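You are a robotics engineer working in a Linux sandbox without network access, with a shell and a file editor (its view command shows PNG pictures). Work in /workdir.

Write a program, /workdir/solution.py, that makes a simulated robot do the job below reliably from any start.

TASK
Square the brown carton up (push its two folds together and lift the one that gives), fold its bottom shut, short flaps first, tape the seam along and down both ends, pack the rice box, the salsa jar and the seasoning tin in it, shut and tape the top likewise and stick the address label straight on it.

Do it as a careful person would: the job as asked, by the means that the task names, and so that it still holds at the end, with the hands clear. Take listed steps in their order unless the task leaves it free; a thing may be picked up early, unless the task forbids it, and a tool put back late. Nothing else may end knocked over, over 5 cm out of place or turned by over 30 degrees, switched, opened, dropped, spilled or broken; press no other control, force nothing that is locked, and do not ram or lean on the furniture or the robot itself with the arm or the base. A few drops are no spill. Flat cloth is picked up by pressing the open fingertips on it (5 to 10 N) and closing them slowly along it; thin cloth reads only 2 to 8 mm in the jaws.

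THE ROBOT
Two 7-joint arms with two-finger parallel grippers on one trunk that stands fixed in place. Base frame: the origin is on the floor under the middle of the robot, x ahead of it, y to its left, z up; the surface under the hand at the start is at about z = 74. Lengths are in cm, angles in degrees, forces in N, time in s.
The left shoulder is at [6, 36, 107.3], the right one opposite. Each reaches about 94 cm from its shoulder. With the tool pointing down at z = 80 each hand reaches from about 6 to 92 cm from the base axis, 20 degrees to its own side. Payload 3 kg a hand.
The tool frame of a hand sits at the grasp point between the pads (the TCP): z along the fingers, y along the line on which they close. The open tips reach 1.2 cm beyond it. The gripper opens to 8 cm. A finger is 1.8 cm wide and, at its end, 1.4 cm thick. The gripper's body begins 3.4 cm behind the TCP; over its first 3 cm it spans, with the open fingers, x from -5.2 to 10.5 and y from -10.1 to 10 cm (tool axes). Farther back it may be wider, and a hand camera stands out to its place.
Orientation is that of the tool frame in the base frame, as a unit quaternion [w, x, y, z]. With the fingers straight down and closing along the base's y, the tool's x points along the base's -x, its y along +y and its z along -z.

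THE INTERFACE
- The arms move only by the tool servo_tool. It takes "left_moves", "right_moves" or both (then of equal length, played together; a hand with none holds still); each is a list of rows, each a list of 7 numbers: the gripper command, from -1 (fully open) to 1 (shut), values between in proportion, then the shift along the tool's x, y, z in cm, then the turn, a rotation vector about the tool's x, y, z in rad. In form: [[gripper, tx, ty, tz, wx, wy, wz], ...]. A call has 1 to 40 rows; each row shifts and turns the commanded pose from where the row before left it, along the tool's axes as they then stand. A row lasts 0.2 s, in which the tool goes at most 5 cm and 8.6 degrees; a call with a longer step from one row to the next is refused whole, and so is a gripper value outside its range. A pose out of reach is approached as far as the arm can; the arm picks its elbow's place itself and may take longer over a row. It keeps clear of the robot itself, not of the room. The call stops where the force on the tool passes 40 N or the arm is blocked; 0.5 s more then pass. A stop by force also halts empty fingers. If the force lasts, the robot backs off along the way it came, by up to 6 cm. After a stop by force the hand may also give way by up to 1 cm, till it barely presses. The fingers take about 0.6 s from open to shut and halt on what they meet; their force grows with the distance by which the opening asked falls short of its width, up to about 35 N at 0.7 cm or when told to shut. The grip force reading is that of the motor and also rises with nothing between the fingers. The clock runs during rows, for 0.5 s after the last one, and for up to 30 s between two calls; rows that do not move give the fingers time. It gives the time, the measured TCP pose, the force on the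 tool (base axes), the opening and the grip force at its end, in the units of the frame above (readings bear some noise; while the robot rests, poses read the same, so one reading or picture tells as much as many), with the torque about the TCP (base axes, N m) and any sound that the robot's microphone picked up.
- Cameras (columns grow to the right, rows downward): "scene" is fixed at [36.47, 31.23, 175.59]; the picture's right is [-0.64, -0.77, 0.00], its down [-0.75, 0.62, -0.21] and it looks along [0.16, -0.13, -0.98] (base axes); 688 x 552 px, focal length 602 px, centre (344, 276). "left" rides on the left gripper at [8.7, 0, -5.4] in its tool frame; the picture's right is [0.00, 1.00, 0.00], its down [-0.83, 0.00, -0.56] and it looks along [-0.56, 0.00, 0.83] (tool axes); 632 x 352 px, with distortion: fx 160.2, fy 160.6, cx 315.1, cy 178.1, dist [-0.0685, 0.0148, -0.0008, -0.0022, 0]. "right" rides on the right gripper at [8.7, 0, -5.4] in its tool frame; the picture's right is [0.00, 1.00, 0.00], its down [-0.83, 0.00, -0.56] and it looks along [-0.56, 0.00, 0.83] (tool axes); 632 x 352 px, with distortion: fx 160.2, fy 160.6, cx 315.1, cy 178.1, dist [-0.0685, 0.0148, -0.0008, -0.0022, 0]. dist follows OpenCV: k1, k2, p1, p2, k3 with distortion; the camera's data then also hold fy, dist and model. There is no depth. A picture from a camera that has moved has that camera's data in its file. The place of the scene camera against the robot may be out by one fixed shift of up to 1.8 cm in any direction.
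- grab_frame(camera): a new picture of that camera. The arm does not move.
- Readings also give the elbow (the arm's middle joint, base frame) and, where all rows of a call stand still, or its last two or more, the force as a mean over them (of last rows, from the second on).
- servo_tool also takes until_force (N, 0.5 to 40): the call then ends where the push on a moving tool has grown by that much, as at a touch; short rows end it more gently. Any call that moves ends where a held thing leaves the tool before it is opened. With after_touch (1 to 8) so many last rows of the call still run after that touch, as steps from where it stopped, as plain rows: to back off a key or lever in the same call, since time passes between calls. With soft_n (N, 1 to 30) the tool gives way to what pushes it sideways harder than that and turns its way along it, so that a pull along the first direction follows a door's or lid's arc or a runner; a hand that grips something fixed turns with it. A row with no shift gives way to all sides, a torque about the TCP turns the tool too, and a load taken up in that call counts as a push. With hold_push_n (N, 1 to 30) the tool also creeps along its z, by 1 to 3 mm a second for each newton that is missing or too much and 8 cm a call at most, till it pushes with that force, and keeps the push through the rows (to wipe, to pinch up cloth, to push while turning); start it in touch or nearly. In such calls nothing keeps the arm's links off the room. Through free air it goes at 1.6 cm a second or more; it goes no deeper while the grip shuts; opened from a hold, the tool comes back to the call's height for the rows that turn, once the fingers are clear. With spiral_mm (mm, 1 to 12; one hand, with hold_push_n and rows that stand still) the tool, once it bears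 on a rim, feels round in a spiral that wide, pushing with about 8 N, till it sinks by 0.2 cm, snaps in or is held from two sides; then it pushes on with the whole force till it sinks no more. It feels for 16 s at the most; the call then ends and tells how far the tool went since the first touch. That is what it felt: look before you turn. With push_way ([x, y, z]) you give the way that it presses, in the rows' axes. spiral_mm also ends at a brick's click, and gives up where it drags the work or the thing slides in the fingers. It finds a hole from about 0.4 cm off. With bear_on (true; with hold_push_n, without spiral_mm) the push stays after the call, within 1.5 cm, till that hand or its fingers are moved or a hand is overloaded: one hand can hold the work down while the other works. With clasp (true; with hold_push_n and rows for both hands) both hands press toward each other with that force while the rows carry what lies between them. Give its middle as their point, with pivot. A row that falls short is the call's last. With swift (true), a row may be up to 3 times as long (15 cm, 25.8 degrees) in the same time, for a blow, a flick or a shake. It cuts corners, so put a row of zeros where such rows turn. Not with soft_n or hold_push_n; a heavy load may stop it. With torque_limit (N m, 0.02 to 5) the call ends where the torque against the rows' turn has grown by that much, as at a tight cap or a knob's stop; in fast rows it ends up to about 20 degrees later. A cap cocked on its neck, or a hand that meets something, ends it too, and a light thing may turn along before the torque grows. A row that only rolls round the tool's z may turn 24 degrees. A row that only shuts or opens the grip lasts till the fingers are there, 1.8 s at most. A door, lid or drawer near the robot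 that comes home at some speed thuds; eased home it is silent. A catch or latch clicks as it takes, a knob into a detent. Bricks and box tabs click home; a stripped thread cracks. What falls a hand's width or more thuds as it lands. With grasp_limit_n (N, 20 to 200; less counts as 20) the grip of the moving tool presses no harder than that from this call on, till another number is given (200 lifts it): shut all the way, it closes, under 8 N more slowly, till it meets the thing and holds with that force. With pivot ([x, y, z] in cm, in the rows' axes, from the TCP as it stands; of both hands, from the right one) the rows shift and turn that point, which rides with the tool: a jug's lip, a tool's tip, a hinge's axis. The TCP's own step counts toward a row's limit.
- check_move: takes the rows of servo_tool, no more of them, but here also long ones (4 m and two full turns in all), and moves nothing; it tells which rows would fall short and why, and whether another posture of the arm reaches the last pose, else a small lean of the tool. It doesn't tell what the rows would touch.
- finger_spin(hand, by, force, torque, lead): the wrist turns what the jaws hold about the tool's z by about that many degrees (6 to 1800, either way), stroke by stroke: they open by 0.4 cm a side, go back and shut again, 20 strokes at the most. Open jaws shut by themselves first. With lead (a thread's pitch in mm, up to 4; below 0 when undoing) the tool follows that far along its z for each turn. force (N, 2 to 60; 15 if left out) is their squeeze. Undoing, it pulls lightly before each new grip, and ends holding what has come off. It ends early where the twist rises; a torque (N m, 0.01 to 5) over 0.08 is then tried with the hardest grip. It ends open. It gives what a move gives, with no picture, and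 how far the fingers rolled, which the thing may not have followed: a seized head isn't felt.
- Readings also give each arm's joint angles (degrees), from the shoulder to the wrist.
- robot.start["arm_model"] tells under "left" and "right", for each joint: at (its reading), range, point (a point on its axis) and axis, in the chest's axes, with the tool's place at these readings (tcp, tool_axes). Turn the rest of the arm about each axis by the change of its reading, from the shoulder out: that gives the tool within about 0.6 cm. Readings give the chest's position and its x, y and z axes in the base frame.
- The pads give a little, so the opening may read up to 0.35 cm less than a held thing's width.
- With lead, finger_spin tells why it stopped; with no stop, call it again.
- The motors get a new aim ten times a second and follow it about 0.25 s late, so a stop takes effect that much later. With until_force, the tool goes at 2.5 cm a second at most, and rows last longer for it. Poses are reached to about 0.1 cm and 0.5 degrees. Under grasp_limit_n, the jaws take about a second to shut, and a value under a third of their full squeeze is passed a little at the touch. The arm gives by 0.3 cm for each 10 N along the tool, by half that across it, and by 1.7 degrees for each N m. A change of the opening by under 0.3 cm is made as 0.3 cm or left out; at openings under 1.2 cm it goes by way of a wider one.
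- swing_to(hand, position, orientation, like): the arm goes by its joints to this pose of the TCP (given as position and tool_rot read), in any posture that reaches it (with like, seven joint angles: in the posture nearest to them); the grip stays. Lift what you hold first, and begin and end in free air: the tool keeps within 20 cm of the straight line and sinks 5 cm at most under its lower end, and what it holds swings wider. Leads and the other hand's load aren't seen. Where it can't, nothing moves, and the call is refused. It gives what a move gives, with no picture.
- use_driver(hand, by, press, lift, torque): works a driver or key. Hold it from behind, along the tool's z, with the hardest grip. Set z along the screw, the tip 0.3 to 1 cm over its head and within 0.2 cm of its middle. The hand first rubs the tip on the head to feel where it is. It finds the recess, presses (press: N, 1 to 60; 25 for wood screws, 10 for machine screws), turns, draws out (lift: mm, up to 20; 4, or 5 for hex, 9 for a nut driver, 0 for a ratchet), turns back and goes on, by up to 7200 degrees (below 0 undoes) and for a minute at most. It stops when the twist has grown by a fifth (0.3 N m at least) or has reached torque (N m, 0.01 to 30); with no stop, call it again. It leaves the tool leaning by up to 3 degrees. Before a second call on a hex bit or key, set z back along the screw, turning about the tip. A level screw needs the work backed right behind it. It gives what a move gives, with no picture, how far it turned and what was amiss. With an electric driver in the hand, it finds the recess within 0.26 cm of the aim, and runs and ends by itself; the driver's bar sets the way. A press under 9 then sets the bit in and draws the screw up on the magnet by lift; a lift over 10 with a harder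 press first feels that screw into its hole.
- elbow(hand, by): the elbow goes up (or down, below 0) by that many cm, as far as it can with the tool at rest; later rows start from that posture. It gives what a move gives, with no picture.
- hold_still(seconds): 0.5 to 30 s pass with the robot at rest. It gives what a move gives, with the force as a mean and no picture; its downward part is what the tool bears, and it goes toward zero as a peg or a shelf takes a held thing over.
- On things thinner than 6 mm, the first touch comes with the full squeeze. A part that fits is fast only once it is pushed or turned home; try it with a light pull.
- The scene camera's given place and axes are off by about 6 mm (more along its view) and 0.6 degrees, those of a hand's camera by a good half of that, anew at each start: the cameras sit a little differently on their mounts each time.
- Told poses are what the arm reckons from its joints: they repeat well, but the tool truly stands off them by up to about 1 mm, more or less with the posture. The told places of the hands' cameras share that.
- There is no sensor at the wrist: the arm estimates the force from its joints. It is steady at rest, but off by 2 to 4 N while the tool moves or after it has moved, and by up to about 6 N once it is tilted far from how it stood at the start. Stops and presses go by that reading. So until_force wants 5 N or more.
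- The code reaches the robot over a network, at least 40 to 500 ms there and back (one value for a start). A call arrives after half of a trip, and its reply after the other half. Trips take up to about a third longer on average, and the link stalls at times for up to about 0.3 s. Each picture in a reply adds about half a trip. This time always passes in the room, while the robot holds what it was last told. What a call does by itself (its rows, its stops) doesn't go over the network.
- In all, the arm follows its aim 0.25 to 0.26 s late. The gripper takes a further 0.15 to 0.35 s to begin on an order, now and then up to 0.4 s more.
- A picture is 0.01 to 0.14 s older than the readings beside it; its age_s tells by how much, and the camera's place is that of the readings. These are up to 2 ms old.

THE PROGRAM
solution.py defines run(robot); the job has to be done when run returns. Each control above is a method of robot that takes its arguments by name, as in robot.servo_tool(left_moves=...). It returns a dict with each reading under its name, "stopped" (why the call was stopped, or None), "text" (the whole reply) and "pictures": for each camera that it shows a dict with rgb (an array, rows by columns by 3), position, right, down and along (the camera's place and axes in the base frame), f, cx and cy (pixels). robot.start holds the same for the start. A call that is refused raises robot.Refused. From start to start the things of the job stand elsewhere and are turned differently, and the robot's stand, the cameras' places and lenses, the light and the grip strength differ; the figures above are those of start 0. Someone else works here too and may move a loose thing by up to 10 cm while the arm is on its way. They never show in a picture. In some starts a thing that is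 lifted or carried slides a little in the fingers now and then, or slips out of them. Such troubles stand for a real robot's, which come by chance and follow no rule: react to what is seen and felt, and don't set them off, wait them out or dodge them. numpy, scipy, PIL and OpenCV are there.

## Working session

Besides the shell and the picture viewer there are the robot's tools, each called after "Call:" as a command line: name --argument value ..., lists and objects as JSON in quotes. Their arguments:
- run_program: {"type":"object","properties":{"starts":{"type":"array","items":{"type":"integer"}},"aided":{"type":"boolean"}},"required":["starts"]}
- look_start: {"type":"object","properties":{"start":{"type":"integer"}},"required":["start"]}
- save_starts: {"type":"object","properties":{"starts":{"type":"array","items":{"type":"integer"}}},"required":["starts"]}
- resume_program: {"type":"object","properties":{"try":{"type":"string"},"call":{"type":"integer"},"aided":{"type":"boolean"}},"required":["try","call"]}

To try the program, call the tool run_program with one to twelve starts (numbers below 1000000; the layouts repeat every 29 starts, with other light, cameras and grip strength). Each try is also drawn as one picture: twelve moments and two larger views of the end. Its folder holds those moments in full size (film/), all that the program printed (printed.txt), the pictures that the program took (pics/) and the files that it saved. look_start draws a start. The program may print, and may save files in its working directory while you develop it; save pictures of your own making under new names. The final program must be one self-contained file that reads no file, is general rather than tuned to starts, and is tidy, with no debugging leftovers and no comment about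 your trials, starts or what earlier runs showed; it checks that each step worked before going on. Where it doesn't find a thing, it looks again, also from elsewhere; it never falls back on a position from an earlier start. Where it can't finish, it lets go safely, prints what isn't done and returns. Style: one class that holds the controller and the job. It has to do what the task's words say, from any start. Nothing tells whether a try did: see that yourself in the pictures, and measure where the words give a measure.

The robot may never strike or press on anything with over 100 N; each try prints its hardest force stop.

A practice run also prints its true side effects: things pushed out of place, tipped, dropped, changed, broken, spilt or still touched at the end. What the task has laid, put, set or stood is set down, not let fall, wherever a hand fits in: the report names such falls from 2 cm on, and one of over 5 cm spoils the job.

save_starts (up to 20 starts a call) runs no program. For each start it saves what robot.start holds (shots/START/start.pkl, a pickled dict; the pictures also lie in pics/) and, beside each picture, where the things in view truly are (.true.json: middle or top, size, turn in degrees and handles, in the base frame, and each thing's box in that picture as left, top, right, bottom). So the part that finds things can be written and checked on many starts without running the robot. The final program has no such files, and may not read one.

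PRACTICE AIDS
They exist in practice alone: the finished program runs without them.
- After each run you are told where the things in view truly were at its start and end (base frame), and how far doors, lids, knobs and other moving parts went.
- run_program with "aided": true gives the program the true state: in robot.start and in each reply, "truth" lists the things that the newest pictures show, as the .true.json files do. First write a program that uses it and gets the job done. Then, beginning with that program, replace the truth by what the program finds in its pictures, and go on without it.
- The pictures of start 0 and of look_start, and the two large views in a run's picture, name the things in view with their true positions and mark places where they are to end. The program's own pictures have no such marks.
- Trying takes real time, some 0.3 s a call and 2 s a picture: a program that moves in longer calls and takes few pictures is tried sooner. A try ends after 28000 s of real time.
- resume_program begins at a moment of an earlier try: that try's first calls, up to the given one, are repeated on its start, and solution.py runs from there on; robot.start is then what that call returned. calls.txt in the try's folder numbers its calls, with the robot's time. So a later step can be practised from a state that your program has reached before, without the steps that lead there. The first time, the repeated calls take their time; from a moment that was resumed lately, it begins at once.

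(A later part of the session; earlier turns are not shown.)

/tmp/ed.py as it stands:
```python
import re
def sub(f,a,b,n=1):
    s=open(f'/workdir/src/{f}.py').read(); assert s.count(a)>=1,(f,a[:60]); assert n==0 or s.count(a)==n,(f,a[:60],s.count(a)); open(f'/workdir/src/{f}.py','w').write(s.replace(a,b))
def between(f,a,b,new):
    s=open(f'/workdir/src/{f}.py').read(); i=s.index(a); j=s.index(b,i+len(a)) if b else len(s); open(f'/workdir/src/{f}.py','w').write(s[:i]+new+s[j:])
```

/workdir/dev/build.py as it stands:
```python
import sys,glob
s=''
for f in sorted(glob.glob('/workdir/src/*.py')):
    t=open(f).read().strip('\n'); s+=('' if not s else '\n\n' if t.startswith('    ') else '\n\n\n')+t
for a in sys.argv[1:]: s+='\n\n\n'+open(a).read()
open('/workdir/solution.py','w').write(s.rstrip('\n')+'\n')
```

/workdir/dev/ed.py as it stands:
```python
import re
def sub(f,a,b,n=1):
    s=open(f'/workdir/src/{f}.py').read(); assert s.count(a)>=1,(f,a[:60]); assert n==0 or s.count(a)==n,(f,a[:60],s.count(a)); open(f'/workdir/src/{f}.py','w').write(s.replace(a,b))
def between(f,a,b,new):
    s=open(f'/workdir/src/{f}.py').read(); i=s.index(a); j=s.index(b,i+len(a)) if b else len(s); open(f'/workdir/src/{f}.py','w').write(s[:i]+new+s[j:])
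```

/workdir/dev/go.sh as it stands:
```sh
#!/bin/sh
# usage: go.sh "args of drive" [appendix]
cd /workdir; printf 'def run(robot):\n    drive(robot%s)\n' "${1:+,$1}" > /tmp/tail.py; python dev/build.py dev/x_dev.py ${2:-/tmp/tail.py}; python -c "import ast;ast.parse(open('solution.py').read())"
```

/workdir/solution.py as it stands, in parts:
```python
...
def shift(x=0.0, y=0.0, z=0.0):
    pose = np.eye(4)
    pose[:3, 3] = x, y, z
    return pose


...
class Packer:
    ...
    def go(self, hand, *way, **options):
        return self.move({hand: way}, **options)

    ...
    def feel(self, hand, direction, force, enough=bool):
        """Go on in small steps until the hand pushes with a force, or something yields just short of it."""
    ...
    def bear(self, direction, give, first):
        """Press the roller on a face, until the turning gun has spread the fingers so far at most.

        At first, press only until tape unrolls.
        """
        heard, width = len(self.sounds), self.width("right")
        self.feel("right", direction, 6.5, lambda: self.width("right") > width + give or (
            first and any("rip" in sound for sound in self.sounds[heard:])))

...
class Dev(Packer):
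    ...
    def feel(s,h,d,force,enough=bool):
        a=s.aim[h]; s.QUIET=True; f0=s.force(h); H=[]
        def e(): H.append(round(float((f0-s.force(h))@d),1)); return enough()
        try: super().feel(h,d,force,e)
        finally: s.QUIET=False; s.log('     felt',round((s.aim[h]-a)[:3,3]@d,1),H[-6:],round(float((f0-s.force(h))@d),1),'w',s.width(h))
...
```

```bash
cd /workdir && cat > dev/e1.py <<'E'
from ed import *
sub('d_job','''        At first, press only until tape unrolls.
        """
        heard, width = len(self.sounds), self.width("right")
        self.feel("right", direction, 6.5, lambda''','''        At first, press only until tape unrolls. A free step takes up the joints' friction, which reads as a push.
        """
        heard, width = len(self.sounds), self.width("right")
        self.go("right", shift(*0.2 * direction) @ self.aim["right"], rest=1)
        self.feel("right", direction, 6.2, lambda''')
E
dev/py dev/e1.py; python dev/build.py; python dev/lint.py; dev/go.sh ""; tail -3 solution.py
```

```text
unused def run
blank runs [] one blank before def []
no docstring ['folds', '__init__', 'grasp_costs', 'spot_costs']

def run(robot):
    drive(robot)
```

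Call:
run_program --starts '[3002,3031,3060,3030,3006,3007,3010,3013,3014,3015,3016,3017]' --aided false

```text
start 3002: the program ran to its end; ended at 1498 s after 757 calls; force stops 2, the hardest at 44 N; side effects: none; picture: runs/112_start3002/film.png
truly, at the start (base frame, cm): rice box middle [83.7, 5.6, 77.6], turned -152.0 degrees; brown carton inside top [61.9, -20.1, 82.3], turned -116.0 degrees; salsa jar middle [34.0, -43.3, 77.5], turned -112.0 degrees; seasoning tin middle [84.8, -29.3, 77.7], turned -70.0 degrees; address label middle [89.6, -13.5, 81.5], turned -98.0 degrees; brown carton back bottom flap middle [50.7, -32.4, 75.1], turned to 0.0 degrees (shut 90.0, open 0.0); brown carton back wall middle [58.9, -36.4, 75.1], turned to 178.0 degrees (shut 90.0, open 0.0); red tape gun middle [39.0, -63.6, 76.9], turned -12.0 degrees; brown carton back top flap middle [67.1, -40.5, 75.1], turned to 0.0 degrees (shut 90.0, open 0.0); brown carton front bottom flap middle [57.7, -18.1, 74.2], turned to 0.0 degrees (shut 90.0, open 0.0); brown carton left bottom flap middle [59.6, -15.1, 74.8], turned to 0.0 degrees (shut 90.0, open 0.0); brown carton left wall middle [67.5, -18.9, 74.8], turned to 2.0 degrees (shut 90.0, open 0.0); brown carton front top flap middle [74.1, -26.1, 74.2], turned to 0.0 degrees (shut 90.0, open 0.0); brown carton left top flap middle [75.3, -22.8, 74.8], turned to 0.0 degrees (shut 90.0, open 0.0)
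truly, at the end (base frame, cm): brown carton middle [58.8, -15.8, 79.2], turned 13.0 degrees; address label middle [59.6, -20.0, 84.5], turned -78.0 degrees; brown carton back top flap middle [61.2, -27.9, 84.3], turned to 89.5 degrees (shut 90.0, open 0.0); brown carton left top flap middle [53.1, -25.6, 83.9], turned to 89.7 degrees (shut 90.0, open 0.0); brown carton back wall middle [62.1, -31.8, 79.2], turned to 88.9 degrees (shut 90.0, open 0.0); brown carton front top flap middle [59.7, -19.8, 84.3], turned to 89.9 degrees (shut 90.0, open 0.0); brown carton left wall middle [49.1, -26.5, 79.2], turned to 91.1 degrees (shut 90.0, open 0.0); brown carton right top flap middle [67.9, -22.0, 83.9], turned to 89.7 degrees (shut 90.0, open 0.0); red tape gun middle [39.2, -63.6, 76.9], turned -12.0 degrees; brown carton right wall middle [71.9, -21.2, 79.2], turned to 91.1 degrees (shut 90.0, open 0.0)
truly, parts that move: brown carton back bottom flap turns from 90 (shut) to 0 (open) degrees: 0 at the start, 0 to 90.3 on the way, 90 at the end; brown carton back wall turns from 90 (shut) to 0 (open) degrees: 178 at the start, 45 to 178 on the way, 88.9 at the end; brown carton back top flap turns from 90 (shut) to 0 (open) degrees: 0 at the start, -42.8 to 90 on the way, 89.5 at the end; brown carton front bottom flap turns from 90 (shut) to 0 (open) degrees: 0 at the start, 0 to 90.3 on the way, 90 at the end; brown carton left bottom flap turns from 90 (shut) to 0 (open) degrees: 0 at the start, 0 to 162.4 on the way, 89.7 at the end; brown carton left wall turns from 90 (shut) to 0 (open) degrees: 2 at the start, 2 to 135 on the way, 91.1 at the end; brown carton front top flap turns from 90 (shut) to 0 (open) degrees: 0 at the start, -42.7 to 90 on the way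, 89.9 at the end; brown carton left top flap turns from 90 (shut) to 0 (open) degrees: 0 at the start, -83.3 to 94 on the way, 89.7 at the end
all done
13@488:it found no way there; nothing moved | 13@505:notdone

start 3031: the program ran to its end; ended at 1261 s after 728 calls; force stops 0; side effects: none; picture: runs/112_start3031/film.png
truly, at the start (base frame, cm): rice box middle [83.7, 5.6, 77.6], turned -152.0 degrees; brown carton inside top [61.9, -20.1, 82.3], turned -116.0 degrees; salsa jar middle [34.0, -43.3, 77.5], turned -112.0 degrees; seasoning tin middle [84.8, -29.3, 77.7], turned -70.0 degrees; address label middle [89.6, -13.5, 81.5], turned -98.0 degrees; brown carton back bottom flap middle [50.7, -32.4, 75.1], turned to 0.0 degrees (shut 90.0, open 0.0); brown carton back wall middle [58.9, -36.4, 75.1], turned to 178.0 degrees (shut 90.0, open 0.0); brown carton back top flap middle [67.1, -40.5, 75.1], turned to 0.0 degrees (shut 90.0, open 0.0); brown carton front bottom flap middle [57.7, -18.1, 74.2], turned to 0.0 degrees (shut 90.0, open 0.0); brown carton left bottom flap middle [59.6, -15.1, 74.8], turned to 0.0 degrees (shut 90.0, open 0.0); brown carton left wall middle [67.5, -18.9, 74.8], turned to 2.0 degrees (shut 90.0, open 0.0); red tape gun middle [39.0, -63.6, 76.9], turned -12.0 degrees; brown carton front top flap middle [74.1, -26.1, 74.2], turned to 0.0 degrees (shut 90.0, open 0.0); brown carton left top flap middle [75.3, -22.8, 74.8], turned to 0.0 degrees (shut 90.0, open 0.0)
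truly, at the end (base frame, cm): brown carton middle [58.6, -15.9, 79.2], turned 13.0 degrees; address label middle [60.0, -19.9, 84.5], turned -78.0 degrees; brown carton back top flap middle [61.4, -27.9, 84.3], turned to 89.6 degrees (shut 90.0, open 0.0); brown carton left top flap middle [53.0, -25.6, 83.9], turned to 89.7 degrees (shut 90.0, open 0.0); brown carton back wall middle [62.3, -31.8, 79.2], turned to 90.2 degrees (shut 90.0, open 0.0); brown carton front top flap middle [59.5, -19.9, 84.3], turned to 89.9 degrees (shut 90.0, open 0.0); brown carton left wall middle [49.1, -26.5, 79.2], turned to 89.8 degrees (shut 90.0, open 0.0); brown carton right top flap middle [67.9, -22.2, 83.9], turned to 89.7 degrees (shut 90.0, open 0.0); red tape gun middle [39.3, -63.5, 76.9], turned -11.0 degrees; brown carton right wall middle [71.8, -21.3, 79.2], turned to 89.8 degrees (shut 90.0, open 0.0)
truly, parts that move: brown carton back bottom flap turns from 90 (shut) to 0 (open) degrees: 0 at the start, 0 to 90.3 on the way, 90 at the end; brown carton back wall turns from 90 (shut) to 0 (open) degrees: 178 at the start, 45 to 178 on the way, 90.2 at the end; brown carton back top flap turns from 90 (shut) to 0 (open) degrees: 0 at the start, -43.3 to 90 on the way, 89.6 at the end; brown carton front bottom flap turns from 90 (shut) to 0 (open) degrees: 0 at the start, 0 to 90.3 on the way, 90 at the end; brown carton left bottom flap turns from 90 (shut) to 0 (open) degrees: 0 at the start, 0 to 161.5 on the way, 89.7 at the end; brown carton left wall turns from 90 (shut) to 0 (open) degrees: 2 at the start, 2 to 135 on the way, 89.8 at the end; brown carton front top flap turns from 90 (shut) to 0 (open) degrees: 0 at the start, -42 to 90 on the way, 89.9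 at the end; brown carton left top flap turns from 90 (shut) to 0 (open) degrees: 0 at the start, -83.6 to 90.3 on the way, 89.7 at the end
all done
2@54:there is no room for it within reach | 2@62:notdone | 4@93:there is no room for it within reach | 4@101:notdone | 13@460:it found no way there; nothing moved | 13@477:notdone

start 3060: the program ran to its end; ended at 1291 s after 623 calls; force stops 3, the hardest at 56 N; side effects: none; picture: runs/112_start3060/film.png
truly, at the start (base frame, cm): rice box middle [83.7, 5.6, 77.6], turned -152.0 degrees; brown carton inside top [61.9, -20.1, 82.3], turned -116.0 degrees; salsa jar middle [34.0, -43.3, 77.5], turned -112.0 degrees; seasoning tin middle [84.8, -29.3, 77.7], turned -70.0 degrees; address label middle [89.6, -13.5, 81.5], turned -98.0 degrees; brown carton back bottom flap middle [50.7, -32.4, 75.1], turned to 0.0 degrees (shut 90.0, open 0.0); brown carton back wall middle [58.9, -36.4, 75.1], turned to 178.0 degrees (shut 90.0, open 0.0); brown carton back top flap middle [67.1, -40.5, 75.1], turned to 0.0 degrees (shut 90.0, open 0.0); red tape gun middle [39.0, -63.6, 76.9], turned -12.0 degrees; brown carton front bottom flap middle [57.7, -18.1, 74.2], turned to 0.0 degrees (shut 90.0, open 0.0); brown carton left bottom flap middle [59.6, -15.1, 74.8], turned to 0.0 degrees (shut 90.0, open 0.0); brown carton left wall middle [67.5, -18.9, 74.8], turned to 2.0 degrees (shut 90.0, open 0.0); brown carton front top flap middle [74.1, -26.1, 74.2], turned to 0.0 degrees (shut 90.0, open 0.0); brown carton left top flap middle [75.3, -22.8, 74.8], turned to 0.0 degrees (shut 90.0, open 0.0)
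truly, at the end (base frame, cm): brown carton middle [58.7, -15.8, 79.2], turned 14.0 degrees; address label middle [59.2, -19.6, 84.5], turned -78.0 degrees; brown carton back top flap middle [61.4, -27.8, 84.3], turned to 89.5 degrees (shut 90.0, open 0.0); brown carton left top flap middle [53.1, -25.7, 83.9], turned to 89.7 degrees (shut 90.0, open 0.0); brown carton back wall middle [62.3, -31.8, 79.2], turned to 89.2 degrees (shut 90.0, open 0.0); brown carton front top flap middle [59.6, -19.8, 84.3], turned to 89.9 degrees (shut 90.0, open 0.0); brown carton left wall middle [49.1, -26.6, 79.2], turned to 90.8 degrees (shut 90.0, open 0.0); brown carton right top flap middle [67.9, -22.0, 83.9], turned to 89.7 degrees (shut 90.0, open 0.0); red tape gun middle [39.3, -63.6, 76.9], turned -11.0 degrees; brown carton right wall middle [71.9, -21.1, 79.2], turned to 90.8 degrees (shut 90.0, open 0.0)
truly, parts that move: brown carton back bottom flap turns from 90 (shut) to 0 (open) degrees: 0 at the start, 0 to 90.3 on the way, 90 at the end; brown carton back wall turns from 90 (shut) to 0 (open) degrees: 178 at the start, 45.1 to 178 on the way, 89.2 at the end; brown carton back top flap turns from 90 (shut) to 0 (open) degrees: 0 at the start, -42.5 to 90 on the way, 89.5 at the end; brown carton front bottom flap turns from 90 (shut) to 0 (open) degrees: 0 at the start, 0 to 90.3 on the way, 90 at the end; brown carton left bottom flap turns from 90 (shut) to 0 (open) degrees: 0 at the start, -0.1 to 164.3 on the way, 89.7 at the end; brown carton left wall turns from 90 (shut) to 0 (open) degrees: 2 at the start, 2 to 134.9 on the way, 90.8 at the end; brown carton front top flap turns from 90 (shut) to 0 (open) degrees: 0 at the start, -41.6 to 90 on the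 way, 89.9 at the end; brown carton left top flap turns from 90 (shut) to 0 (open) degrees: 0 at the start, -82.3 to 90.2 on the way, 89.7 at the end
all done
4@179:stopped in row 3 (right hand): the force on the tool passed  | 13@421:stopped in row 5 (right hand): the held thing left the tool; | 13@432:notdone

start 3030: the program ran to its end; ended at 1109 s after 607 calls; force stops 0; side effects: none; picture: runs/112_start3030/film.png
truly, at the start (base frame, cm): brown carton middle [45.4, 18.1, 74.2], turned -96.0 degrees; rice box middle [54.0, 36.1, 77.6], turned -1.0 degrees; brown carton inside top [41.0, 18.6, 82.3], turned -96.0 degrees; salsa jar middle [31.2, -13.9, 77.5], turned -68.0 degrees; seasoning tin middle [41.7, 38.9, 77.7], turned 170.0 degrees; address label middle [51.0, 50.2, 81.5], turned -72.0 degrees; label feeder middle [53.5, 51.0, 77.7], turned -72.0 degrees; brown carton back wall middle [43.8, 2.2, 75.1], turned to 178.0 degrees (shut 90.0, open 0.0); brown carton back bottom flap middle [34.7, 3.1, 75.1], turned to 0.0 degrees (shut 90.0, open 0.0); brown carton back top flap middle [52.9, 1.3, 75.1], turned to 0.0 degrees (shut 90.0, open 0.0); brown carton front bottom flap middle [36.3, 19.0, 74.2], turned to 0.0 degrees (shut 90.0, open 0.0); brown carton left wall middle [45.7, 21.6, 74.8], turned to 2.0 degrees (shut 90.0, open 0.0); brown carton left bottom flap middle [37.0, 22.5, 74.8], turned to 0.0 degrees (shut 90.0, open 0.0); brown carton front top flap middle [54.5, 17.2, 74.2], turned to 0.0 degrees (shut 90.0, open 0.0); brown carton left top flap middle [54.5, 20.7, 74.8], turned to 0.0 degrees (shut 90.0, open 0.0); leaflet middle [73.9, 15.1, 87.3], turned -91.0 degrees
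truly, at the end (base frame, cm): brown carton middle [44.5, 25.5, 79.2], turned 21.0 degrees; address label middle [46.6, 21.7, 84.5], turned -69.0 degrees; brown carton front top flap middle [46.0, 21.8, 84.3], turned to 90.1 degrees (shut 90.0, open 0.0); brown carton back top flap middle [49.5, 14.3, 84.3], turned to 89.8 degrees (shut 90.0, open 0.0); brown carton left top flap middle [40.6, 15.4, 83.9], turned to 89.8 degrees (shut 90.0, open 0.0); brown carton right top flap middle [54.9, 20.7, 83.9], turned to 89.8 degrees (shut 90.0, open 0.0); brown carton back wall middle [51.0, 10.5, 79.2], turned to 92.3 degrees (shut 90.0, open 0.0); brown carton left wall middle [36.9, 13.8, 79.2], turned to 87.7 degrees (shut 90.0, open 0.0); label feeder middle [53.5, 51.0, 77.7], turned -72.0 degrees; red tape gun middle [53.3, -25.1, 76.9], turned -13.0 degrees; leaflet middle [74.1, 15.1, 87.3], turned -91.0 degrees
truly, parts that move: brown carton back wall turns from 90 (shut) to 0 (open) degrees: 178 at the start, 45 to 178 on the way, 92.3 at the end; brown carton back bottom flap turns from 90 (shut) to 0 (open) degrees: 0 at the start, 0 to 90.3 on the way, 90 at the end; brown carton back top flap turns from 90 (shut) to 0 (open) degrees: 0 at the start, -42.4 to 90.3 on the way, 89.8 at the end; brown carton front bottom flap turns from 90 (shut) to 0 (open) degrees: 0 at the start, 0 to 90.3 on the way, 90 at the end; brown carton left wall turns from 90 (shut) to 0 (open) degrees: 2 at the start, 2 to 135 on the way, 87.7 at the end; brown carton left bottom flap turns from 90 (shut) to 0 (open) degrees: 0 at the start, 0 to 161.3 on the way, 89.7 at the end; brown carton front top flap turns from 90 (shut) to 0 (open) degrees: 0 at the start, -43.1 to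 90.3 on the way, 90.1 at the end; brown carton left top flap turns from 90 (shut) to 0 (open) degrees: 0 at the start, -82 to 94.7 on the way, 89.8 at the end
all done
2@36:there is no room for it within reach | 2@44:notdone | 6@165:there is no room for it within reach | 6@172:notdone | 9@270:stopped (left hand): the held thing left the tool; the comma | 9@281:notdone

start 3006: the program ran to its end; ended at 875 s after 503 calls; force stops 0; side effects: none; picture: runs/112_start3006/film.png
truly, at the start (base frame, cm): rice box middle [50.6, 52.5, 77.6], turned 3.0 degrees; brown carton inside top [53.6, 13.3, 82.3], turned -64.0 degrees; salsa jar middle [45.8, -14.1, 77.5], turned -83.0 degrees; seasoning tin middle [44.8, 38.7, 77.7], turned -62.0 degrees; address label middle [71.3, 48.8, 81.5], turned -70.0 degrees; brown carton back bottom flap middle [56.2, -3.2, 75.1], turned to 0.0 degrees (shut 90.0, open 0.0); brown carton back wall middle [64.5, 0.8, 75.1], turned to 178.0 degrees (shut 90.0, open 0.0); brown carton front bottom flap middle [49.3, 11.2, 74.2], turned to 0.0 degrees (shut 90.0, open 0.0); brown carton back top flap middle [72.7, 4.7, 75.1], turned to 0.0 degrees (shut 90.0, open 0.0); brown carton left bottom flap middle [48.2, 14.6, 74.8], turned to 0.0 degrees (shut 90.0, open 0.0); brown carton left wall middle [56.1, 18.3, 74.8], turned to 2.0 degrees (shut 90.0, open 0.0); brown carton front top flap middle [65.8, 19.1, 74.2], turned to 0.0 degrees (shut 90.0, open 0.0); brown carton left top flap middle [64.0, 22.1, 74.8], turned to 0.0 degrees (shut 90.0, open 0.0); red tape gun middle [68.9, -18.2, 76.9], turned 3.0 degrees; leaflet middle [92.8, 17.3, 87.3], turned -86.0 degrees
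truly, at the end (base frame, cm): brown carton middle [55.9, 16.1, 79.2], turned 11.0 degrees; address label middle [57.0, 11.9, 84.5], turned -79.0 degrees; brown carton front top flap middle [56.6, 12.1, 84.3], turned to 90.0 degrees (shut 90.0, open 0.0); brown carton back top flap middle [58.7, 4.2, 84.3], turned to 89.6 degrees (shut 90.0, open 0.0); brown carton left top flap middle [50.2, 6.9, 83.9], turned to 89.7 degrees (shut 90.0, open 0.0); brown carton right top flap middle [65.2, 9.4, 83.9], turned to 89.7 degrees (shut 90.0, open 0.0); brown carton back wall middle [59.5, 0.2, 79.2], turned to 92.3 degrees (shut 90.0, open 0.0); brown carton left wall middle [46.2, 6.0, 79.2], turned to 87.7 degrees (shut 90.0, open 0.0); red tape gun middle [69.2, -18.1, 76.9], turned 4.0 degrees; brown carton right wall middle [69.2, 10.3, 79.2], turned to 87.7 degrees (shut 90.0, open 0.0)
truly, parts that move: brown carton back bottom flap turns from 90 (shut) to 0 (open) degrees: 0 at the start, 0 to 90.3 on the way, 90 at the end; brown carton back wall turns from 90 (shut) to 0 (open) degrees: 178 at the start, 45 to 178 on the way, 92.3 at the end; brown carton front bottom flap turns from 90 (shut) to 0 (open) degrees: 0 at the start, 0 to 90.3 on the way, 90 at the end; brown carton back top flap turns from 90 (shut) to 0 (open) degrees: 0 at the start, -42.3 to 90 on the way, 89.6 at the end; brown carton left bottom flap turns from 90 (shut) to 0 (open) degrees: 0 at the start, 0 to 159.9 on the way, 89.7 at the end; brown carton left wall turns from 90 (shut) to 0 (open) degrees: 2 at the start, 2 to 135 on the way, 87.7 at the end; brown carton front top flap turns from 90 (shut) to 0 (open) degrees: 0 at the start, -42.4 to 90 on the way, 90 at the end;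 brown carton left top flap turns from 90 (shut) to 0 (open) degrees: 0 at the start, -83.5 to 92.4 on the way, 89.7 at the end
all done

start 3007: the program ran to its end; ended at 955 s after 518 calls; force stops 0; side effects: none; picture: runs/112_start3007/film.png
truly, at the start (base frame, cm): rice box middle [70.1, 37.9, 77.6], turned 177.0 degrees; brown carton inside top [59.0, 23.4, 82.3], turned -110.0 degrees; salsa jar middle [46.0, -14.8, 77.5], turned -90.0 degrees; seasoning tin middle [45.8, 49.0, 77.7], turned 32.0 degrees; address label middle [67.0, 48.0, 81.5], turned -90.0 degrees; brown carton back top flap middle [66.2, 3.7, 75.1], turned to 0.0 degrees (shut 90.0, open 0.0); brown carton back wall middle [57.6, 6.8, 75.1], turned to 178.0 degrees (shut 90.0, open 0.0); brown carton back bottom flap middle [49.1, 10.0, 75.1], turned to 0.0 degrees (shut 90.0, open 0.0); brown carton front top flap middle [71.7, 18.7, 74.2], turned to 0.0 degrees (shut 90.0, open 0.0); red tape gun middle [60.4, -23.1, 76.9], turned 10.0 degrees; brown carton left top flap middle [72.6, 22.1, 74.8], turned to 0.0 degrees (shut 90.0, open 0.0); brown carton left wall middle [64.4, 25.1, 74.8], turned to 2.0 degrees (shut 90.0, open 0.0); brown carton front bottom flap middle [54.6, 25.0, 74.2], turned to 0.0 degrees (shut 90.0, open 0.0); brown carton left bottom flap middle [56.2, 28.2, 74.8], turned to 0.0 degrees (shut 90.0, open 0.0); leaflet middle [97.9, 11.0, 87.3], turned -90.0 degrees
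truly, at the end (base frame, cm): brown carton middle [54.0, 19.9, 79.2], turned 10.0 degrees; address label middle [55.2, 15.9, 84.5], turned -80.0 degrees; brown carton front top flap middle [54.7, 15.9, 84.3], turned to 90.0 degrees (shut 90.0, open 0.0); brown carton back top flap middle [56.8, 7.9, 84.3], turned to 89.7 degrees (shut 90.0, open 0.0); brown carton left top flap middle [48.2, 10.7, 83.9], turned to 89.7 degrees (shut 90.0, open 0.0); brown carton back wall middle [57.5, 3.9, 79.2], turned to 92.3 degrees (shut 90.0, open 0.0); brown carton right top flap middle [63.3, 13.0, 83.9], turned to 89.7 degrees (shut 90.0, open 0.0); red tape gun middle [60.6, -22.9, 76.9], turned 10.0 degrees; brown carton left wall middle [44.2, 9.9, 79.2], turned to 87.7 degrees (shut 90.0, open 0.0); brown carton right wall middle [67.2, 13.9, 79.2], turned to 87.7 degrees (shut 90.0, open 0.0); label feeder middle [69.7, 48.0, 77.7], turned -90.0 degrees
truly, parts that move: brown carton back top flap turns from 90 (shut) to 0 (open) degrees: 0 at the start, -42.1 to 90.1 on the way, 89.7 at the end; brown carton back wall turns from 90 (shut) to 0 (open) degrees: 178 at the start, 45 to 178 on the way, 92.3 at the end; brown carton back bottom flap turns from 90 (shut) to 0 (open) degrees: 0 at the start, 0 to 90.3 on the way, 90 at the end; brown carton front top flap turns from 90 (shut) to 0 (open) degrees: 0 at the start, -43.7 to 90.1 on the way, 90 at the end; brown carton left top flap turns from 90 (shut) to 0 (open) degrees: 0 at the start, -82.9 to 91.4 on the way, 89.7 at the end; brown carton left wall turns from 90 (shut) to 0 (open) degrees: 2 at the start, 2 to 135 on the way, 87.7 at the end; brown carton front bottom flap turns from 90 (shut) to 0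 (open) degrees: 0 at the start, 0 to 90.3 on the way, 90 at the end; brown carton left bottom flap turns from 90 (shut) to 0 (open) degrees: 0 at the start, 0 to 161.5 on the way, 89.7 at the end
all done

start 3010: the program ran to its end; ended at 1054 s after 563 calls; force stops 0; side effects: none; picture: runs/112_start3010/film.png
truly, at the start (base frame, cm): brown carton middle [60.7, 19.7, 74.2], turned -93.0 degrees; rice box middle [68.8, 39.2, 77.6], turned 45.0 degrees; brown carton inside top [56.3, 19.9, 82.3], turned -93.0 degrees; salsa jar middle [59.4, -12.9, 77.5], turned -101.0 degrees; seasoning tin middle [55.4, 38.4, 77.7], turned -75.0 degrees; address label middle [82.0, 38.7, 81.5], turned -78.0 degrees; brown carton back bottom flap middle [50.7, 4.2, 75.1], turned to 0.0 degrees (shut 90.0, open 0.0); brown carton back wall middle [59.8, 3.7, 75.1], turned to 178.0 degrees (shut 90.0, open 0.0); brown carton front bottom flap middle [51.6, 20.2, 74.2], turned to 0.0 degrees (shut 90.0, open 0.0); brown carton back top flap middle [68.9, 3.2, 75.1], turned to 0.0 degrees (shut 90.0, open 0.0); brown carton left bottom flap middle [52.2, 23.7, 74.8], turned to 0.0 degrees (shut 90.0, open 0.0); brown carton left wall middle [60.9, 23.2, 74.8], turned to 2.0 degrees (shut 90.0, open 0.0); brown carton front top flap middle [69.8, 19.2, 74.2], turned to 0.0 degrees (shut 90.0, open 0.0); brown carton left top flap middle [69.6, 22.7, 74.8], turned to 0.0 degrees (shut 90.0, open 0.0); red tape gun middle [67.5, -26.3, 76.9], turned 12.0 degrees; label feeder middle [84.5, 39.2, 77.7], turned -78.0 degrees
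truly, at the end (base frame, cm): brown carton middle [57.2, 15.7, 79.2], turned 13.0 degrees; address label middle [59.0, 11.9, 84.5], turned -76.0 degrees; brown carton front top flap middle [58.1, 11.8, 84.3], turned to 90.1 degrees (shut 90.0, open 0.0); brown carton back top flap middle [60.5, 3.9, 84.3], turned to 89.8 degrees (shut 90.0, open 0.0); brown carton left top flap middle [51.9, 6.2, 83.9], turned to 89.8 degrees (shut 90.0, open 0.0); brown carton right top flap middle [66.8, 9.4, 83.9], turned to 89.8 degrees (shut 90.0, open 0.0); brown carton back wall middle [61.5, -0.1, 79.2], turned to 92.3 degrees (shut 90.0, open 0.0); brown carton left wall middle [47.9, 5.2, 79.2], turned to 87.7 degrees (shut 90.0, open 0.0); red tape gun middle [67.4, -26.2, 76.9], turned 13.0 degrees
truly, parts that move: brown carton back bottom flap turns from 90 (shut) to 0 (open) degrees: 0 at the start, 0 to 90.3 on the way, 90 at the end; brown carton back wall turns from 90 (shut) to 0 (open) degrees: 178 at the start, 45 to 178 on the way, 92.3 at the end; brown carton front bottom flap turns from 90 (shut) to 0 (open) degrees: 0 at the start, 0 to 90.3 on the way, 90 at the end; brown carton back top flap turns from 90 (shut) to 0 (open) degrees: 0 at the start, -41.9 to 90.3 on the way, 89.8 at the end; brown carton left bottom flap turns from 90 (shut) to 0 (open) degrees: 0 at the start, 0 to 162.9 on the way, 89.7 at the end; brown carton left wall turns from 90 (shut) to 0 (open) degrees: 2 at the start, 2 to 135 on the way, 87.7 at the end; brown carton front top flap turns from 90 (shut) to 0 (open) degrees: 0 at the start, -42.5 to 90.3 on the way, 90.1 at the end; brown carton left top flap turns from 90 (shut) to 0 (open) degrees: 0 at the start, -83.1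 to 91.1 on the way, 89.8 at the end
all done
6@215:check the right hand fell short | 6@215:the right hand fell short | 10@296:stopped in row 3 (right hand): the held thing left the tool; | 10@308:notdone

start 3013: the program ran to its end; ended at 1117 s after 549 calls; force stops 0; side effects: none; picture: runs/112_start3013/film.png
truly, at the start (base frame, cm): rice box middle [48.1, 52.9, 77.6], turned -84.0 degrees; brown carton inside top [57.9, 25.5, 82.3], turned -96.0 degrees; salsa jar middle [39.7, -4.8, 77.5], turned 30.0 degrees; seasoning tin middle [42.4, 31.6, 77.7], turned -136.0 degrees; address label middle [59.8, 47.0, 81.5], turned -98.0 degrees; brown carton back bottom flap middle [51.5, 10.1, 75.1], turned to 0.0 degrees (shut 90.0, open 0.0); brown carton back wall middle [60.6, 9.1, 75.1], turned to 178.0 degrees (shut 90.0, open 0.0); label feeder middle [62.4, 46.7, 77.7], turned -98.0 degrees; brown carton left bottom flap middle [54.1, 29.5, 74.8], turned to 0.0 degrees (shut 90.0, open 0.0); brown carton front bottom flap middle [53.3, 26.0, 74.2], turned to 0.0 degrees (shut 90.0, open 0.0); brown carton back top flap middle [69.6, 8.1, 75.1], turned to 0.0 degrees (shut 90.0, open 0.0)
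truly, at the end (base frame, cm): brown carton middle [46.9, 25.0, 79.2], turned 17.0 degrees; address label middle [48.1, 21.1, 84.5], turned -73.0 degrees; brown carton front top flap middle [48.1, 21.1, 84.3], turned to 90.1 degrees (shut 90.0, open 0.0); brown carton back top flap middle [51.0, 13.4, 84.3], turned to 89.7 degrees (shut 90.0, open 0.0); brown carton left top flap middle [42.2, 15.2, 83.9], turned to 89.8 degrees (shut 90.0, open 0.0); brown carton right top flap middle [56.9, 19.3, 83.9], turned to 89.8 degrees (shut 90.0, open 0.0); brown carton back wall middle [52.2, 9.5, 79.2], turned to 92.3 degrees (shut 90.0, open 0.0); brown carton left wall middle [38.4, 13.9, 79.2], turned to 87.7 degrees (shut 90.0, open 0.0); brown carton right wall middle [60.8, 20.6, 79.2], turned to 87.7 degrees (shut 90.0, open 0.0); label feeder middle [62.4, 46.7, 77.7], turned -98.0 degrees; red tape gun middle [64.3, -20.8, 76.9], turned 1.0 degrees
truly, parts that move: brown carton back bottom flap turns from 90 (shut) to 0 (open) degrees: 0 at the start, 0 to 90.3 on the way, 90 at the end; brown carton back wall turns from 90 (shut) to 0 (open) degrees: 178 at the start, 45 to 178 on the way, 92.3 at the end; brown carton left bottom flap turns from 90 (shut) to 0 (open) degrees: 0 at the start, 0 to 160 on the way, 89.7 at the end; brown carton front bottom flap turns from 90 (shut) to 0 (open) degrees: 0 at the start, 0 to 90.4 on the way, 90 at the end; brown carton back top flap turns from 90 (shut) to 0 (open) degrees: 0 at the start, -41.7 to 90.3 on the way, 89.7 at the end; brown carton left wall turns from 90 (shut) to 0 (open) degrees: 2 at the start, 2 to 135 on the way, 87.7 at the end; brown carton left top flap turns from 90 (shut) to 0 (open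) degrees: 0 at the start, -83 to 94.4 on the way, 89.8 at the end; brown carton front top flap turns from 90 (shut) to 0 (open) degrees: 0 at the start, -42.8 to 90.3 on the way, 90.1 at the end
all done

start 3014: the program ran to its end; ended at 916 s after 534 calls; force stops 0; side effects: none; picture: runs/112_start3014/film.png
truly, at the start (base frame, cm): rice box middle [64.1, 55.9, 77.6], turned 50.0 degrees; brown carton inside top [70.5, 28.2, 82.3], turned -117.0 degrees; salsa jar middle [59.4, -3.1, 77.5], turned -30.0 degrees; seasoning tin middle [55.4, 49.3, 77.7], turned 81.0 degrees; address label middle [77.8, 50.7, 81.5], turned -125.0 degrees; brown carton right bottom flap middle [57.9, 12.8, 74.5], turned to -0.0 degrees (shut 90.0, open 0.0); brown carton back bottom flap middle [59.2, 16.1, 75.1], turned to 0.0 degrees (shut 90.0, open 0.0); brown carton back wall middle [67.3, 12.0, 75.1], turned to 178.0 degrees (shut 90.0, open 0.0); brown carton left bottom flap middle [68.3, 33.3, 74.8], turned to 0.0 degrees (shut 90.0, open 0.0); tortilla warmer middle [8.5, 68.5, 77.0], turned 0.0 degrees; brown carton front bottom flap middle [66.4, 30.4, 74.2], turned to 0.0 degrees (shut 90.0, open 0.0)
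truly, at the end (base frame, cm): brown carton middle [57.3, 15.5, 79.2], turned 11.0 degrees; address label middle [58.4, 11.6, 84.5], turned -78.0 degrees; brown carton front top flap middle [58.1, 11.5, 84.3], turned to 90.0 degrees (shut 90.0, open 0.0); brown carton back top flap middle [60.3, 3.5, 84.3], turned to 89.6 degrees (shut 90.0, open 0.0); brown carton left top flap middle [51.7, 6.1, 83.9], turned to 89.7 degrees (shut 90.0, open 0.0); brown carton right top flap middle [66.7, 8.9, 83.9], turned to 89.7 degrees (shut 90.0, open 0.0); brown carton back wall middle [61.1, -0.5, 79.2], turned to 92.3 degrees (shut 90.0, open 0.0); brown carton left wall middle [47.7, 5.2, 79.2], turned to 87.7 degrees (shut 90.0, open 0.0); brown carton right wall middle [70.6, 9.8, 79.2], turned to 87.7 degrees (shut 90.0, open 0.0)
truly, parts that move: brown carton right bottom flap turns from 90 (shut) to 0 (open) degrees: -0 at the start, -0 to 159.5 on the way, 89.7 at the end; brown carton back bottom flap turns from 90 (shut) to 0 (open) degrees: 0 at the start, 0 to 90.3 on the way, 90 at the end; brown carton back wall turns from 90 (shut) to 0 (open) degrees: 178 at the start, 45 to 178 on the way, 92.3 at the end; brown carton left bottom flap turns from 90 (shut) to 0 (open) degrees: 0 at the start, 0 to 162.9 on the way, 89.7 at the end; brown carton front bottom flap turns from 90 (shut) to 0 (open) degrees: 0 at the start, 0 to 90.3 on the way, 90 at the end; brown carton left wall turns from 90 (shut) to 0 (open) degrees: 2 at the start, 2 to 135 on the way, 87.7 at the end; brown carton back top flap turns from 90 (shut) to 0 (open) degrees: 0 at the start, -42 to 90.1 on the way, 89.6 at the end; brown carton front top flap turns from 90 (shut) to 0 (open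) degrees: 0 at the start, -42.5 to 90 on the way, 90 at the end
all done
6@201:check the right hand fell short | 6@201:the right hand fell short | 6@206:check the right hand fell short | 6@206:the right hand fell short

start 3015: the program ran to its end; ended at 1183 s after 575 calls; force stops 0; side effects: none; picture: runs/112_start3015/film.png
truly, at the start (base frame, cm): rice box middle [50.7, 58.5, 77.6], turned -49.0 degrees; brown carton inside top [47.0, 24.0, 82.3], turned -90.0 degrees; salsa jar middle [41.0, -9.8, 77.5], turned -90.0 degrees; seasoning tin middle [65.2, 42.9, 77.7], turned -22.0 degrees; address label middle [62.0, 53.0, 81.5], turned -90.0 degrees; brown carton back top flap middle [60.6, 8.0, 75.1], turned to 0.0 degrees (shut 90.0, open 0.0); brown carton back wall middle [51.5, 8.0, 75.1], turned to 178.0 degrees (shut 90.0, open 0.0); brown carton back bottom flap middle [42.4, 8.0, 75.1], turned to 0.0 degrees (shut 90.0, open 0.0); red tape gun middle [55.4, -18.1, 76.9], turned 10.0 degrees; brown carton left bottom flap middle [42.8, 27.5, 74.8], turned to 0.0 degrees (shut 90.0, open 0.0); brown carton front bottom flap middle [42.4, 24.0, 74.2], turned to 0.0 degrees (shut 90.0, open 0.0); brown carton left wall middle [51.5, 27.5, 74.8], turned to 2.0 degrees (shut 90.0, open 0.0); brown carton front top flap middle [60.6, 24.0, 74.2], turned to 0.0 degrees (shut 90.0, open 0.0); brown carton left top flap middle [60.2, 27.5, 74.8], turned to 0.0 degrees (shut 90.0, open 0.0); label feeder middle [64.6, 53.0, 77.7], turned -90.0 degrees; leaflet middle [92.9, 16.0, 87.3], turned -90.0 degrees
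truly, at the end (base frame, cm): brown carton middle [53.4, 19.8, 79.2], turned 11.0 degrees; address label middle [54.0, 15.5, 84.5], turned -79.0 degrees; brown carton front top flap middle [54.2, 15.8, 84.3], turned to 90.0 degrees (shut 90.0, open 0.0); brown carton back top flap middle [56.4, 7.8, 84.3], turned to 89.7 degrees (shut 90.0, open 0.0); brown carton left top flap middle [47.8, 10.5, 83.9], turned to 89.7 degrees (shut 90.0, open 0.0); brown carton right top flap middle [62.8, 13.1, 83.9], turned to 89.7 degrees (shut 90.0, open 0.0); brown carton back wall middle [57.2, 3.8, 79.2], turned to 92.3 degrees (shut 90.0, open 0.0); red tape gun middle [55.7, -18.0, 76.9], turned 11.0 degrees; brown carton left wall middle [43.8, 9.6, 79.2], turned to 87.7 degrees (shut 90.0, open 0.0); brown carton right wall middle [66.8, 14.1, 79.2], turned to 87.7 degrees (shut 90.0, open 0.0); label feeder middle [64.6, 53.0, 77.7], turned -90.0 degrees
truly, parts that move: brown carton back top flap turns from 90 (shut) to 0 (open) degrees: 0 at the start, -42.2 to 90.1 on the way, 89.7 at the end; brown carton back wall turns from 90 (shut) to 0 (open) degrees: 178 at the start, 45 to 178 on the way, 92.3 at the end; brown carton back bottom flap turns from 90 (shut) to 0 (open) degrees: 0 at the start, 0 to 90.3 on the way, 90 at the end; brown carton left bottom flap turns from 90 (shut) to 0 (open) degrees: 0 at the start, 0 to 161.8 on the way, 89.7 at the end; brown carton front bottom flap turns from 90 (shut) to 0 (open) degrees: 0 at the start, 0 to 90.3 on the way, 90 at the end; brown carton left wall turns from 90 (shut) to 0 (open) degrees: 2 at the start, 2 to 135 on the way, 87.7 at the end; brown carton front top flap turns from 90 (shut) to 0 (open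) degrees: 0 at the start, -42.7 to 90.1 on the way, 90 at the end; brown carton left top flap turns from 90 (shut) to 0 (open) degrees: 0 at the start, -82.9 to 95.4 on the way, 89.7 at the end
all done
4@143:notdone

start 3016: the program ran to its end; ended at 898 s after 535 calls; force stops 0; side effects: none; picture: runs/112_start3016/film.png
truly, at the start (base frame, cm): rice box middle [39.5, 56.7, 77.6], turned 18.0 degrees; brown carton inside top [42.0, 24.0, 82.3], turned -90.0 degrees; salsa jar middle [36.0, -9.8, 77.5], turned -90.0 degrees; seasoning tin middle [43.1, 47.5, 77.7], turned 86.0 degrees; address label middle [57.0, 53.0, 81.5], turned -90.0 degrees; brown carton back top flap middle [55.6, 8.0, 75.1], turned to 0.0 degrees (shut 90.0, open 0.0); brown carton back wall middle [46.5, 8.0, 75.1], turned to 178.0 degrees (shut 90.0, open 0.0); red tape gun middle [50.4, -18.1, 76.9], turned 10.0 degrees; brown carton back bottom flap middle [37.4, 8.0, 75.1], turned to 0.0 degrees (shut 90.0, open 0.0); label feeder middle [59.6, 53.0, 77.7], turned -90.0 degrees; brown carton front top flap middle [55.6, 24.0, 74.2], turned to 0.0 degrees (shut 90.0, open 0.0); brown carton left bottom flap middle [37.7, 27.5, 74.8], turned to 0.0 degrees (shut 90.0, open 0.0); brown carton left wall middle [46.5, 27.5, 74.8], turned to 2.0 degrees (shut 90.0, open 0.0); brown carton left top flap middle [55.2, 27.5, 74.8], turned to 0.0 degrees (shut 90.0, open 0.0); brown carton front bottom flap middle [37.4, 24.0, 74.2], turned to 0.0 degrees (shut 90.0, open 0.0); leaflet middle [87.9, 16.0, 87.3], turned -90.0 degrees
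truly, at the end (base frame, cm): brown carton middle [47.4, 25.8, 79.2], turned 15.0 degrees; address label middle [48.7, 21.7, 84.5], turned -74.0 degrees; brown carton front top flap middle [48.4, 21.9, 84.3], turned to 90.1 degrees (shut 90.0, open 0.0); brown carton back top flap middle [51.1, 14.1, 84.3], turned to 89.9 degrees (shut 90.0, open 0.0); brown carton left top flap middle [42.3, 16.2, 83.9], turned to 89.8 degrees (shut 90.0, open 0.0); brown carton back wall middle [52.1, 10.2, 79.2], turned to 92.2 degrees (shut 90.0, open 0.0); brown carton right top flap middle [57.1, 19.8, 83.9], turned to 89.8 degrees (shut 90.0, open 0.0); red tape gun middle [50.2, -18.0, 76.9], turned 11.0 degrees; brown carton left wall middle [38.4, 15.0, 79.2], turned to 87.8 degrees (shut 90.0, open 0.0); brown carton right wall middle [61.0, 21.0, 79.2], turned to 87.8 degrees (shut 90.0, open 0.0); label feeder middle [59.6, 53.0, 77.7], turned -90.0 degrees
truly, parts that move: brown carton back top flap turns from 90 (shut) to 0 (open) degrees: 0 at the start, -42.7 to 90.3 on the way, 89.9 at the end; brown carton back wall turns from 90 (shut) to 0 (open) degrees: 178 at the start, 45 to 178 on the way, 92.2 at the end; brown carton back bottom flap turns from 90 (shut) to 0 (open) degrees: 0 at the start, 0 to 90.3 on the way, 90 at the end; brown carton front top flap turns from 90 (shut) to 0 (open) degrees: 0 at the start, -42.7 to 90.3 on the way, 90.1 at the end; brown carton left bottom flap turns from 90 (shut) to 0 (open) degrees: 0 at the start, 0 to 163.3 on the way, 89.7 at the end; brown carton left wall turns from 90 (shut) to 0 (open) degrees: 2 at the start, 2 to 135 on the way, 87.8 at the end; brown carton left top flap turns from 90 (shut) to 0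 (open) degrees: 0 at the start, -83.9 to 94.8 on the way, 89.8 at the end; brown carton front bottom flap turns from 90 (shut) to 0 (open) degrees: 0 at the start, 0 to 90.3 on the way, 90 at the end
all done
13@331:stopped in row 5 (right hand): the held thing left the tool; | 13@343:notdone

start 3017: the program ran to its end; ended at 1064 s after 563 calls; force stops 0; side effects: none; picture: runs/112_start3017/film.png
truly, at the start (base frame, cm): rice box middle [46.8, 48.4, 77.6], turned 131.0 degrees; brown carton inside top [41.6, 17.4, 82.3], turned -10.0 degrees; salsa jar middle [30.0, 1.6, 77.5], turned -140.0 degrees; seasoning tin middle [38.2, 55.1, 77.7], turned -91.0 degrees; address label middle [61.8, 52.5, 81.5], turned -94.0 degrees; red tape gun middle [54.2, -10.9, 76.9], turned 21.0 degrees; brown carton back bottom flap middle [56.5, 10.0, 75.1], turned to 0.0 degrees (shut 90.0, open 0.0); brown carton back wall middle [58.1, 19.0, 75.1], turned to 178.0 degrees (shut 90.0, open 0.0); brown carton front bottom flap middle [40.8, 12.8, 74.2], turned to 0.0 degrees (shut 90.0, open 0.0); brown carton left bottom flap middle [37.4, 13.8, 74.8], turned to 0.0 degrees (shut 90.0, open 0.0); brown carton left top flap middle [40.4, 31.0, 74.8], turned to 0.0 degrees (shut 90.0, open 0.0); brown carton front top flap middle [43.9, 30.8, 74.2], turned to 0.0 degrees (shut 90.0, open 0.0); brown carton left wall middle [38.9, 22.4, 74.8], turned to 2.0 degrees (shut 90.0, open 0.0); brown carton back top flap middle [59.7, 28.0, 75.1], turned to 0.0 degrees (shut 90.0, open 0.0); leaflet middle [83.3, 19.7, 87.3], turned -93.0 degrees
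truly, at the end (base frame, cm): brown carton middle [51.5, 19.3, 79.2], turned 16.0 degrees; address label middle [52.2, 14.7, 84.5], turned -73.0 degrees; brown carton front top flap middle [52.6, 15.4, 84.3], turned to 90.1 degrees (shut 90.0, open 0.0); brown carton back top flap middle [55.4, 7.6, 84.3], turned to 89.9 degrees (shut 90.0, open 0.0); brown carton left top flap middle [46.6, 9.6, 83.9], turned to 89.8 degrees (shut 90.0, open 0.0); brown carton right top flap middle [61.4, 13.4, 83.9], turned to 89.8 degrees (shut 90.0, open 0.0); red tape gun middle [54.3, -10.7, 76.9], turned 21.0 degrees; brown carton back wall middle [56.5, 3.7, 79.2], turned to 92.3 degrees (shut 90.0, open 0.0); brown carton left wall middle [42.7, 8.3, 79.2], turned to 87.7 degrees (shut 90.0, open 0.0); brown carton right wall middle [65.2, 14.7, 79.2], turned to 87.7 degrees (shut 90.0, open 0.0); label feeder middle [64.4, 52.3, 77.7], turned -94.0 degrees
truly, parts that move: brown carton back bottom flap turns from 90 (shut) to 0 (open) degrees: 0 at the start, 0 to 90.3 on the way, 90 at the end; brown carton back wall turns from 90 (shut) to 0 (open) degrees: 178 at the start, 45 to 178 on the way, 92.3 at the end; brown carton front bottom flap turns from 90 (shut) to 0 (open) degrees: 0 at the start, 0 to 90.3 on the way, 90 at the end; brown carton left bottom flap turns from 90 (shut) to 0 (open) degrees: 0 at the start, 0 to 161.5 on the way, 89.7 at the end; brown carton left top flap turns from 90 (shut) to 0 (open) degrees: 0 at the start, -82.8 to 93.1 on the way, 89.8 at the end; brown carton front top flap turns from 90 (shut) to 0 (open) degrees: 0 at the start, -42.7 to 90.3 on the way, 90.1 at the end; brown carton left wall turns from 90 (shut) to 0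 (open) degrees: 2 at the start, 2 to 135 on the way, 87.7 at the end; brown carton back top flap turns from 90 (shut) to 0 (open) degrees: 0 at the start, -41.7 to 90.3 on the way, 89.9 at the end
all done
1@43:the carton has been moved | 1@51:notdone
```

```bash
cd /workdir; for s in 3002 3060; do echo == $s; grep -n -i "force on the tool\|STOP\|jolt" runs/112_start$s/log.txt | cut -c1-260; done; grep -n -i "stop" runs/112_start3060/calls.txt | head; grep -n -i "stop" runs/112_start3002/calls.txt | head
```

```text
== 3002
87:[167 t394]    >> stopped in row 12 (right hand): the force on the tool passed its limit at 44 N (the readings are from after th
136:[233 t538]    >> stopped in row 7 (right hand): the force on the tool passed its limit at 40 N (the readings are from after the
== 3060
38:[78 t173]    >> stopped in row 6 (left hand): the force on the tool passed its limit at 44 N (the readings are from after the 
115:[178 t425]    >> stopped in row 7 (right hand): the force on the tool passed its limit at 44 N (the readings are from after the
116:[179 t426]    >> stopped in row 3 (right hand): the force on the tool passed its limit at 56 N (the readings are from after the
118:[179 t426] TROUBLE RuntimeError('stopped in row 3 (right hand): the force on the tool passed its limit at 56 N (the readings are from after the stop); the commanded pose ['tape', 'play', 'move', 'move', 'move', 'move']
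267:[421 t930]    >> stopped in row 5 (right hand): the held thing left the tool; the commanded pose is now the measured one
268:[421 t930] TROUBLE RuntimeError('stopped in row 5 (right hand): the held thing left the tool; the commanded pose is now the measured one') ['tape', 'take_gun', 'pick', 'go', 'move', 'move']
```

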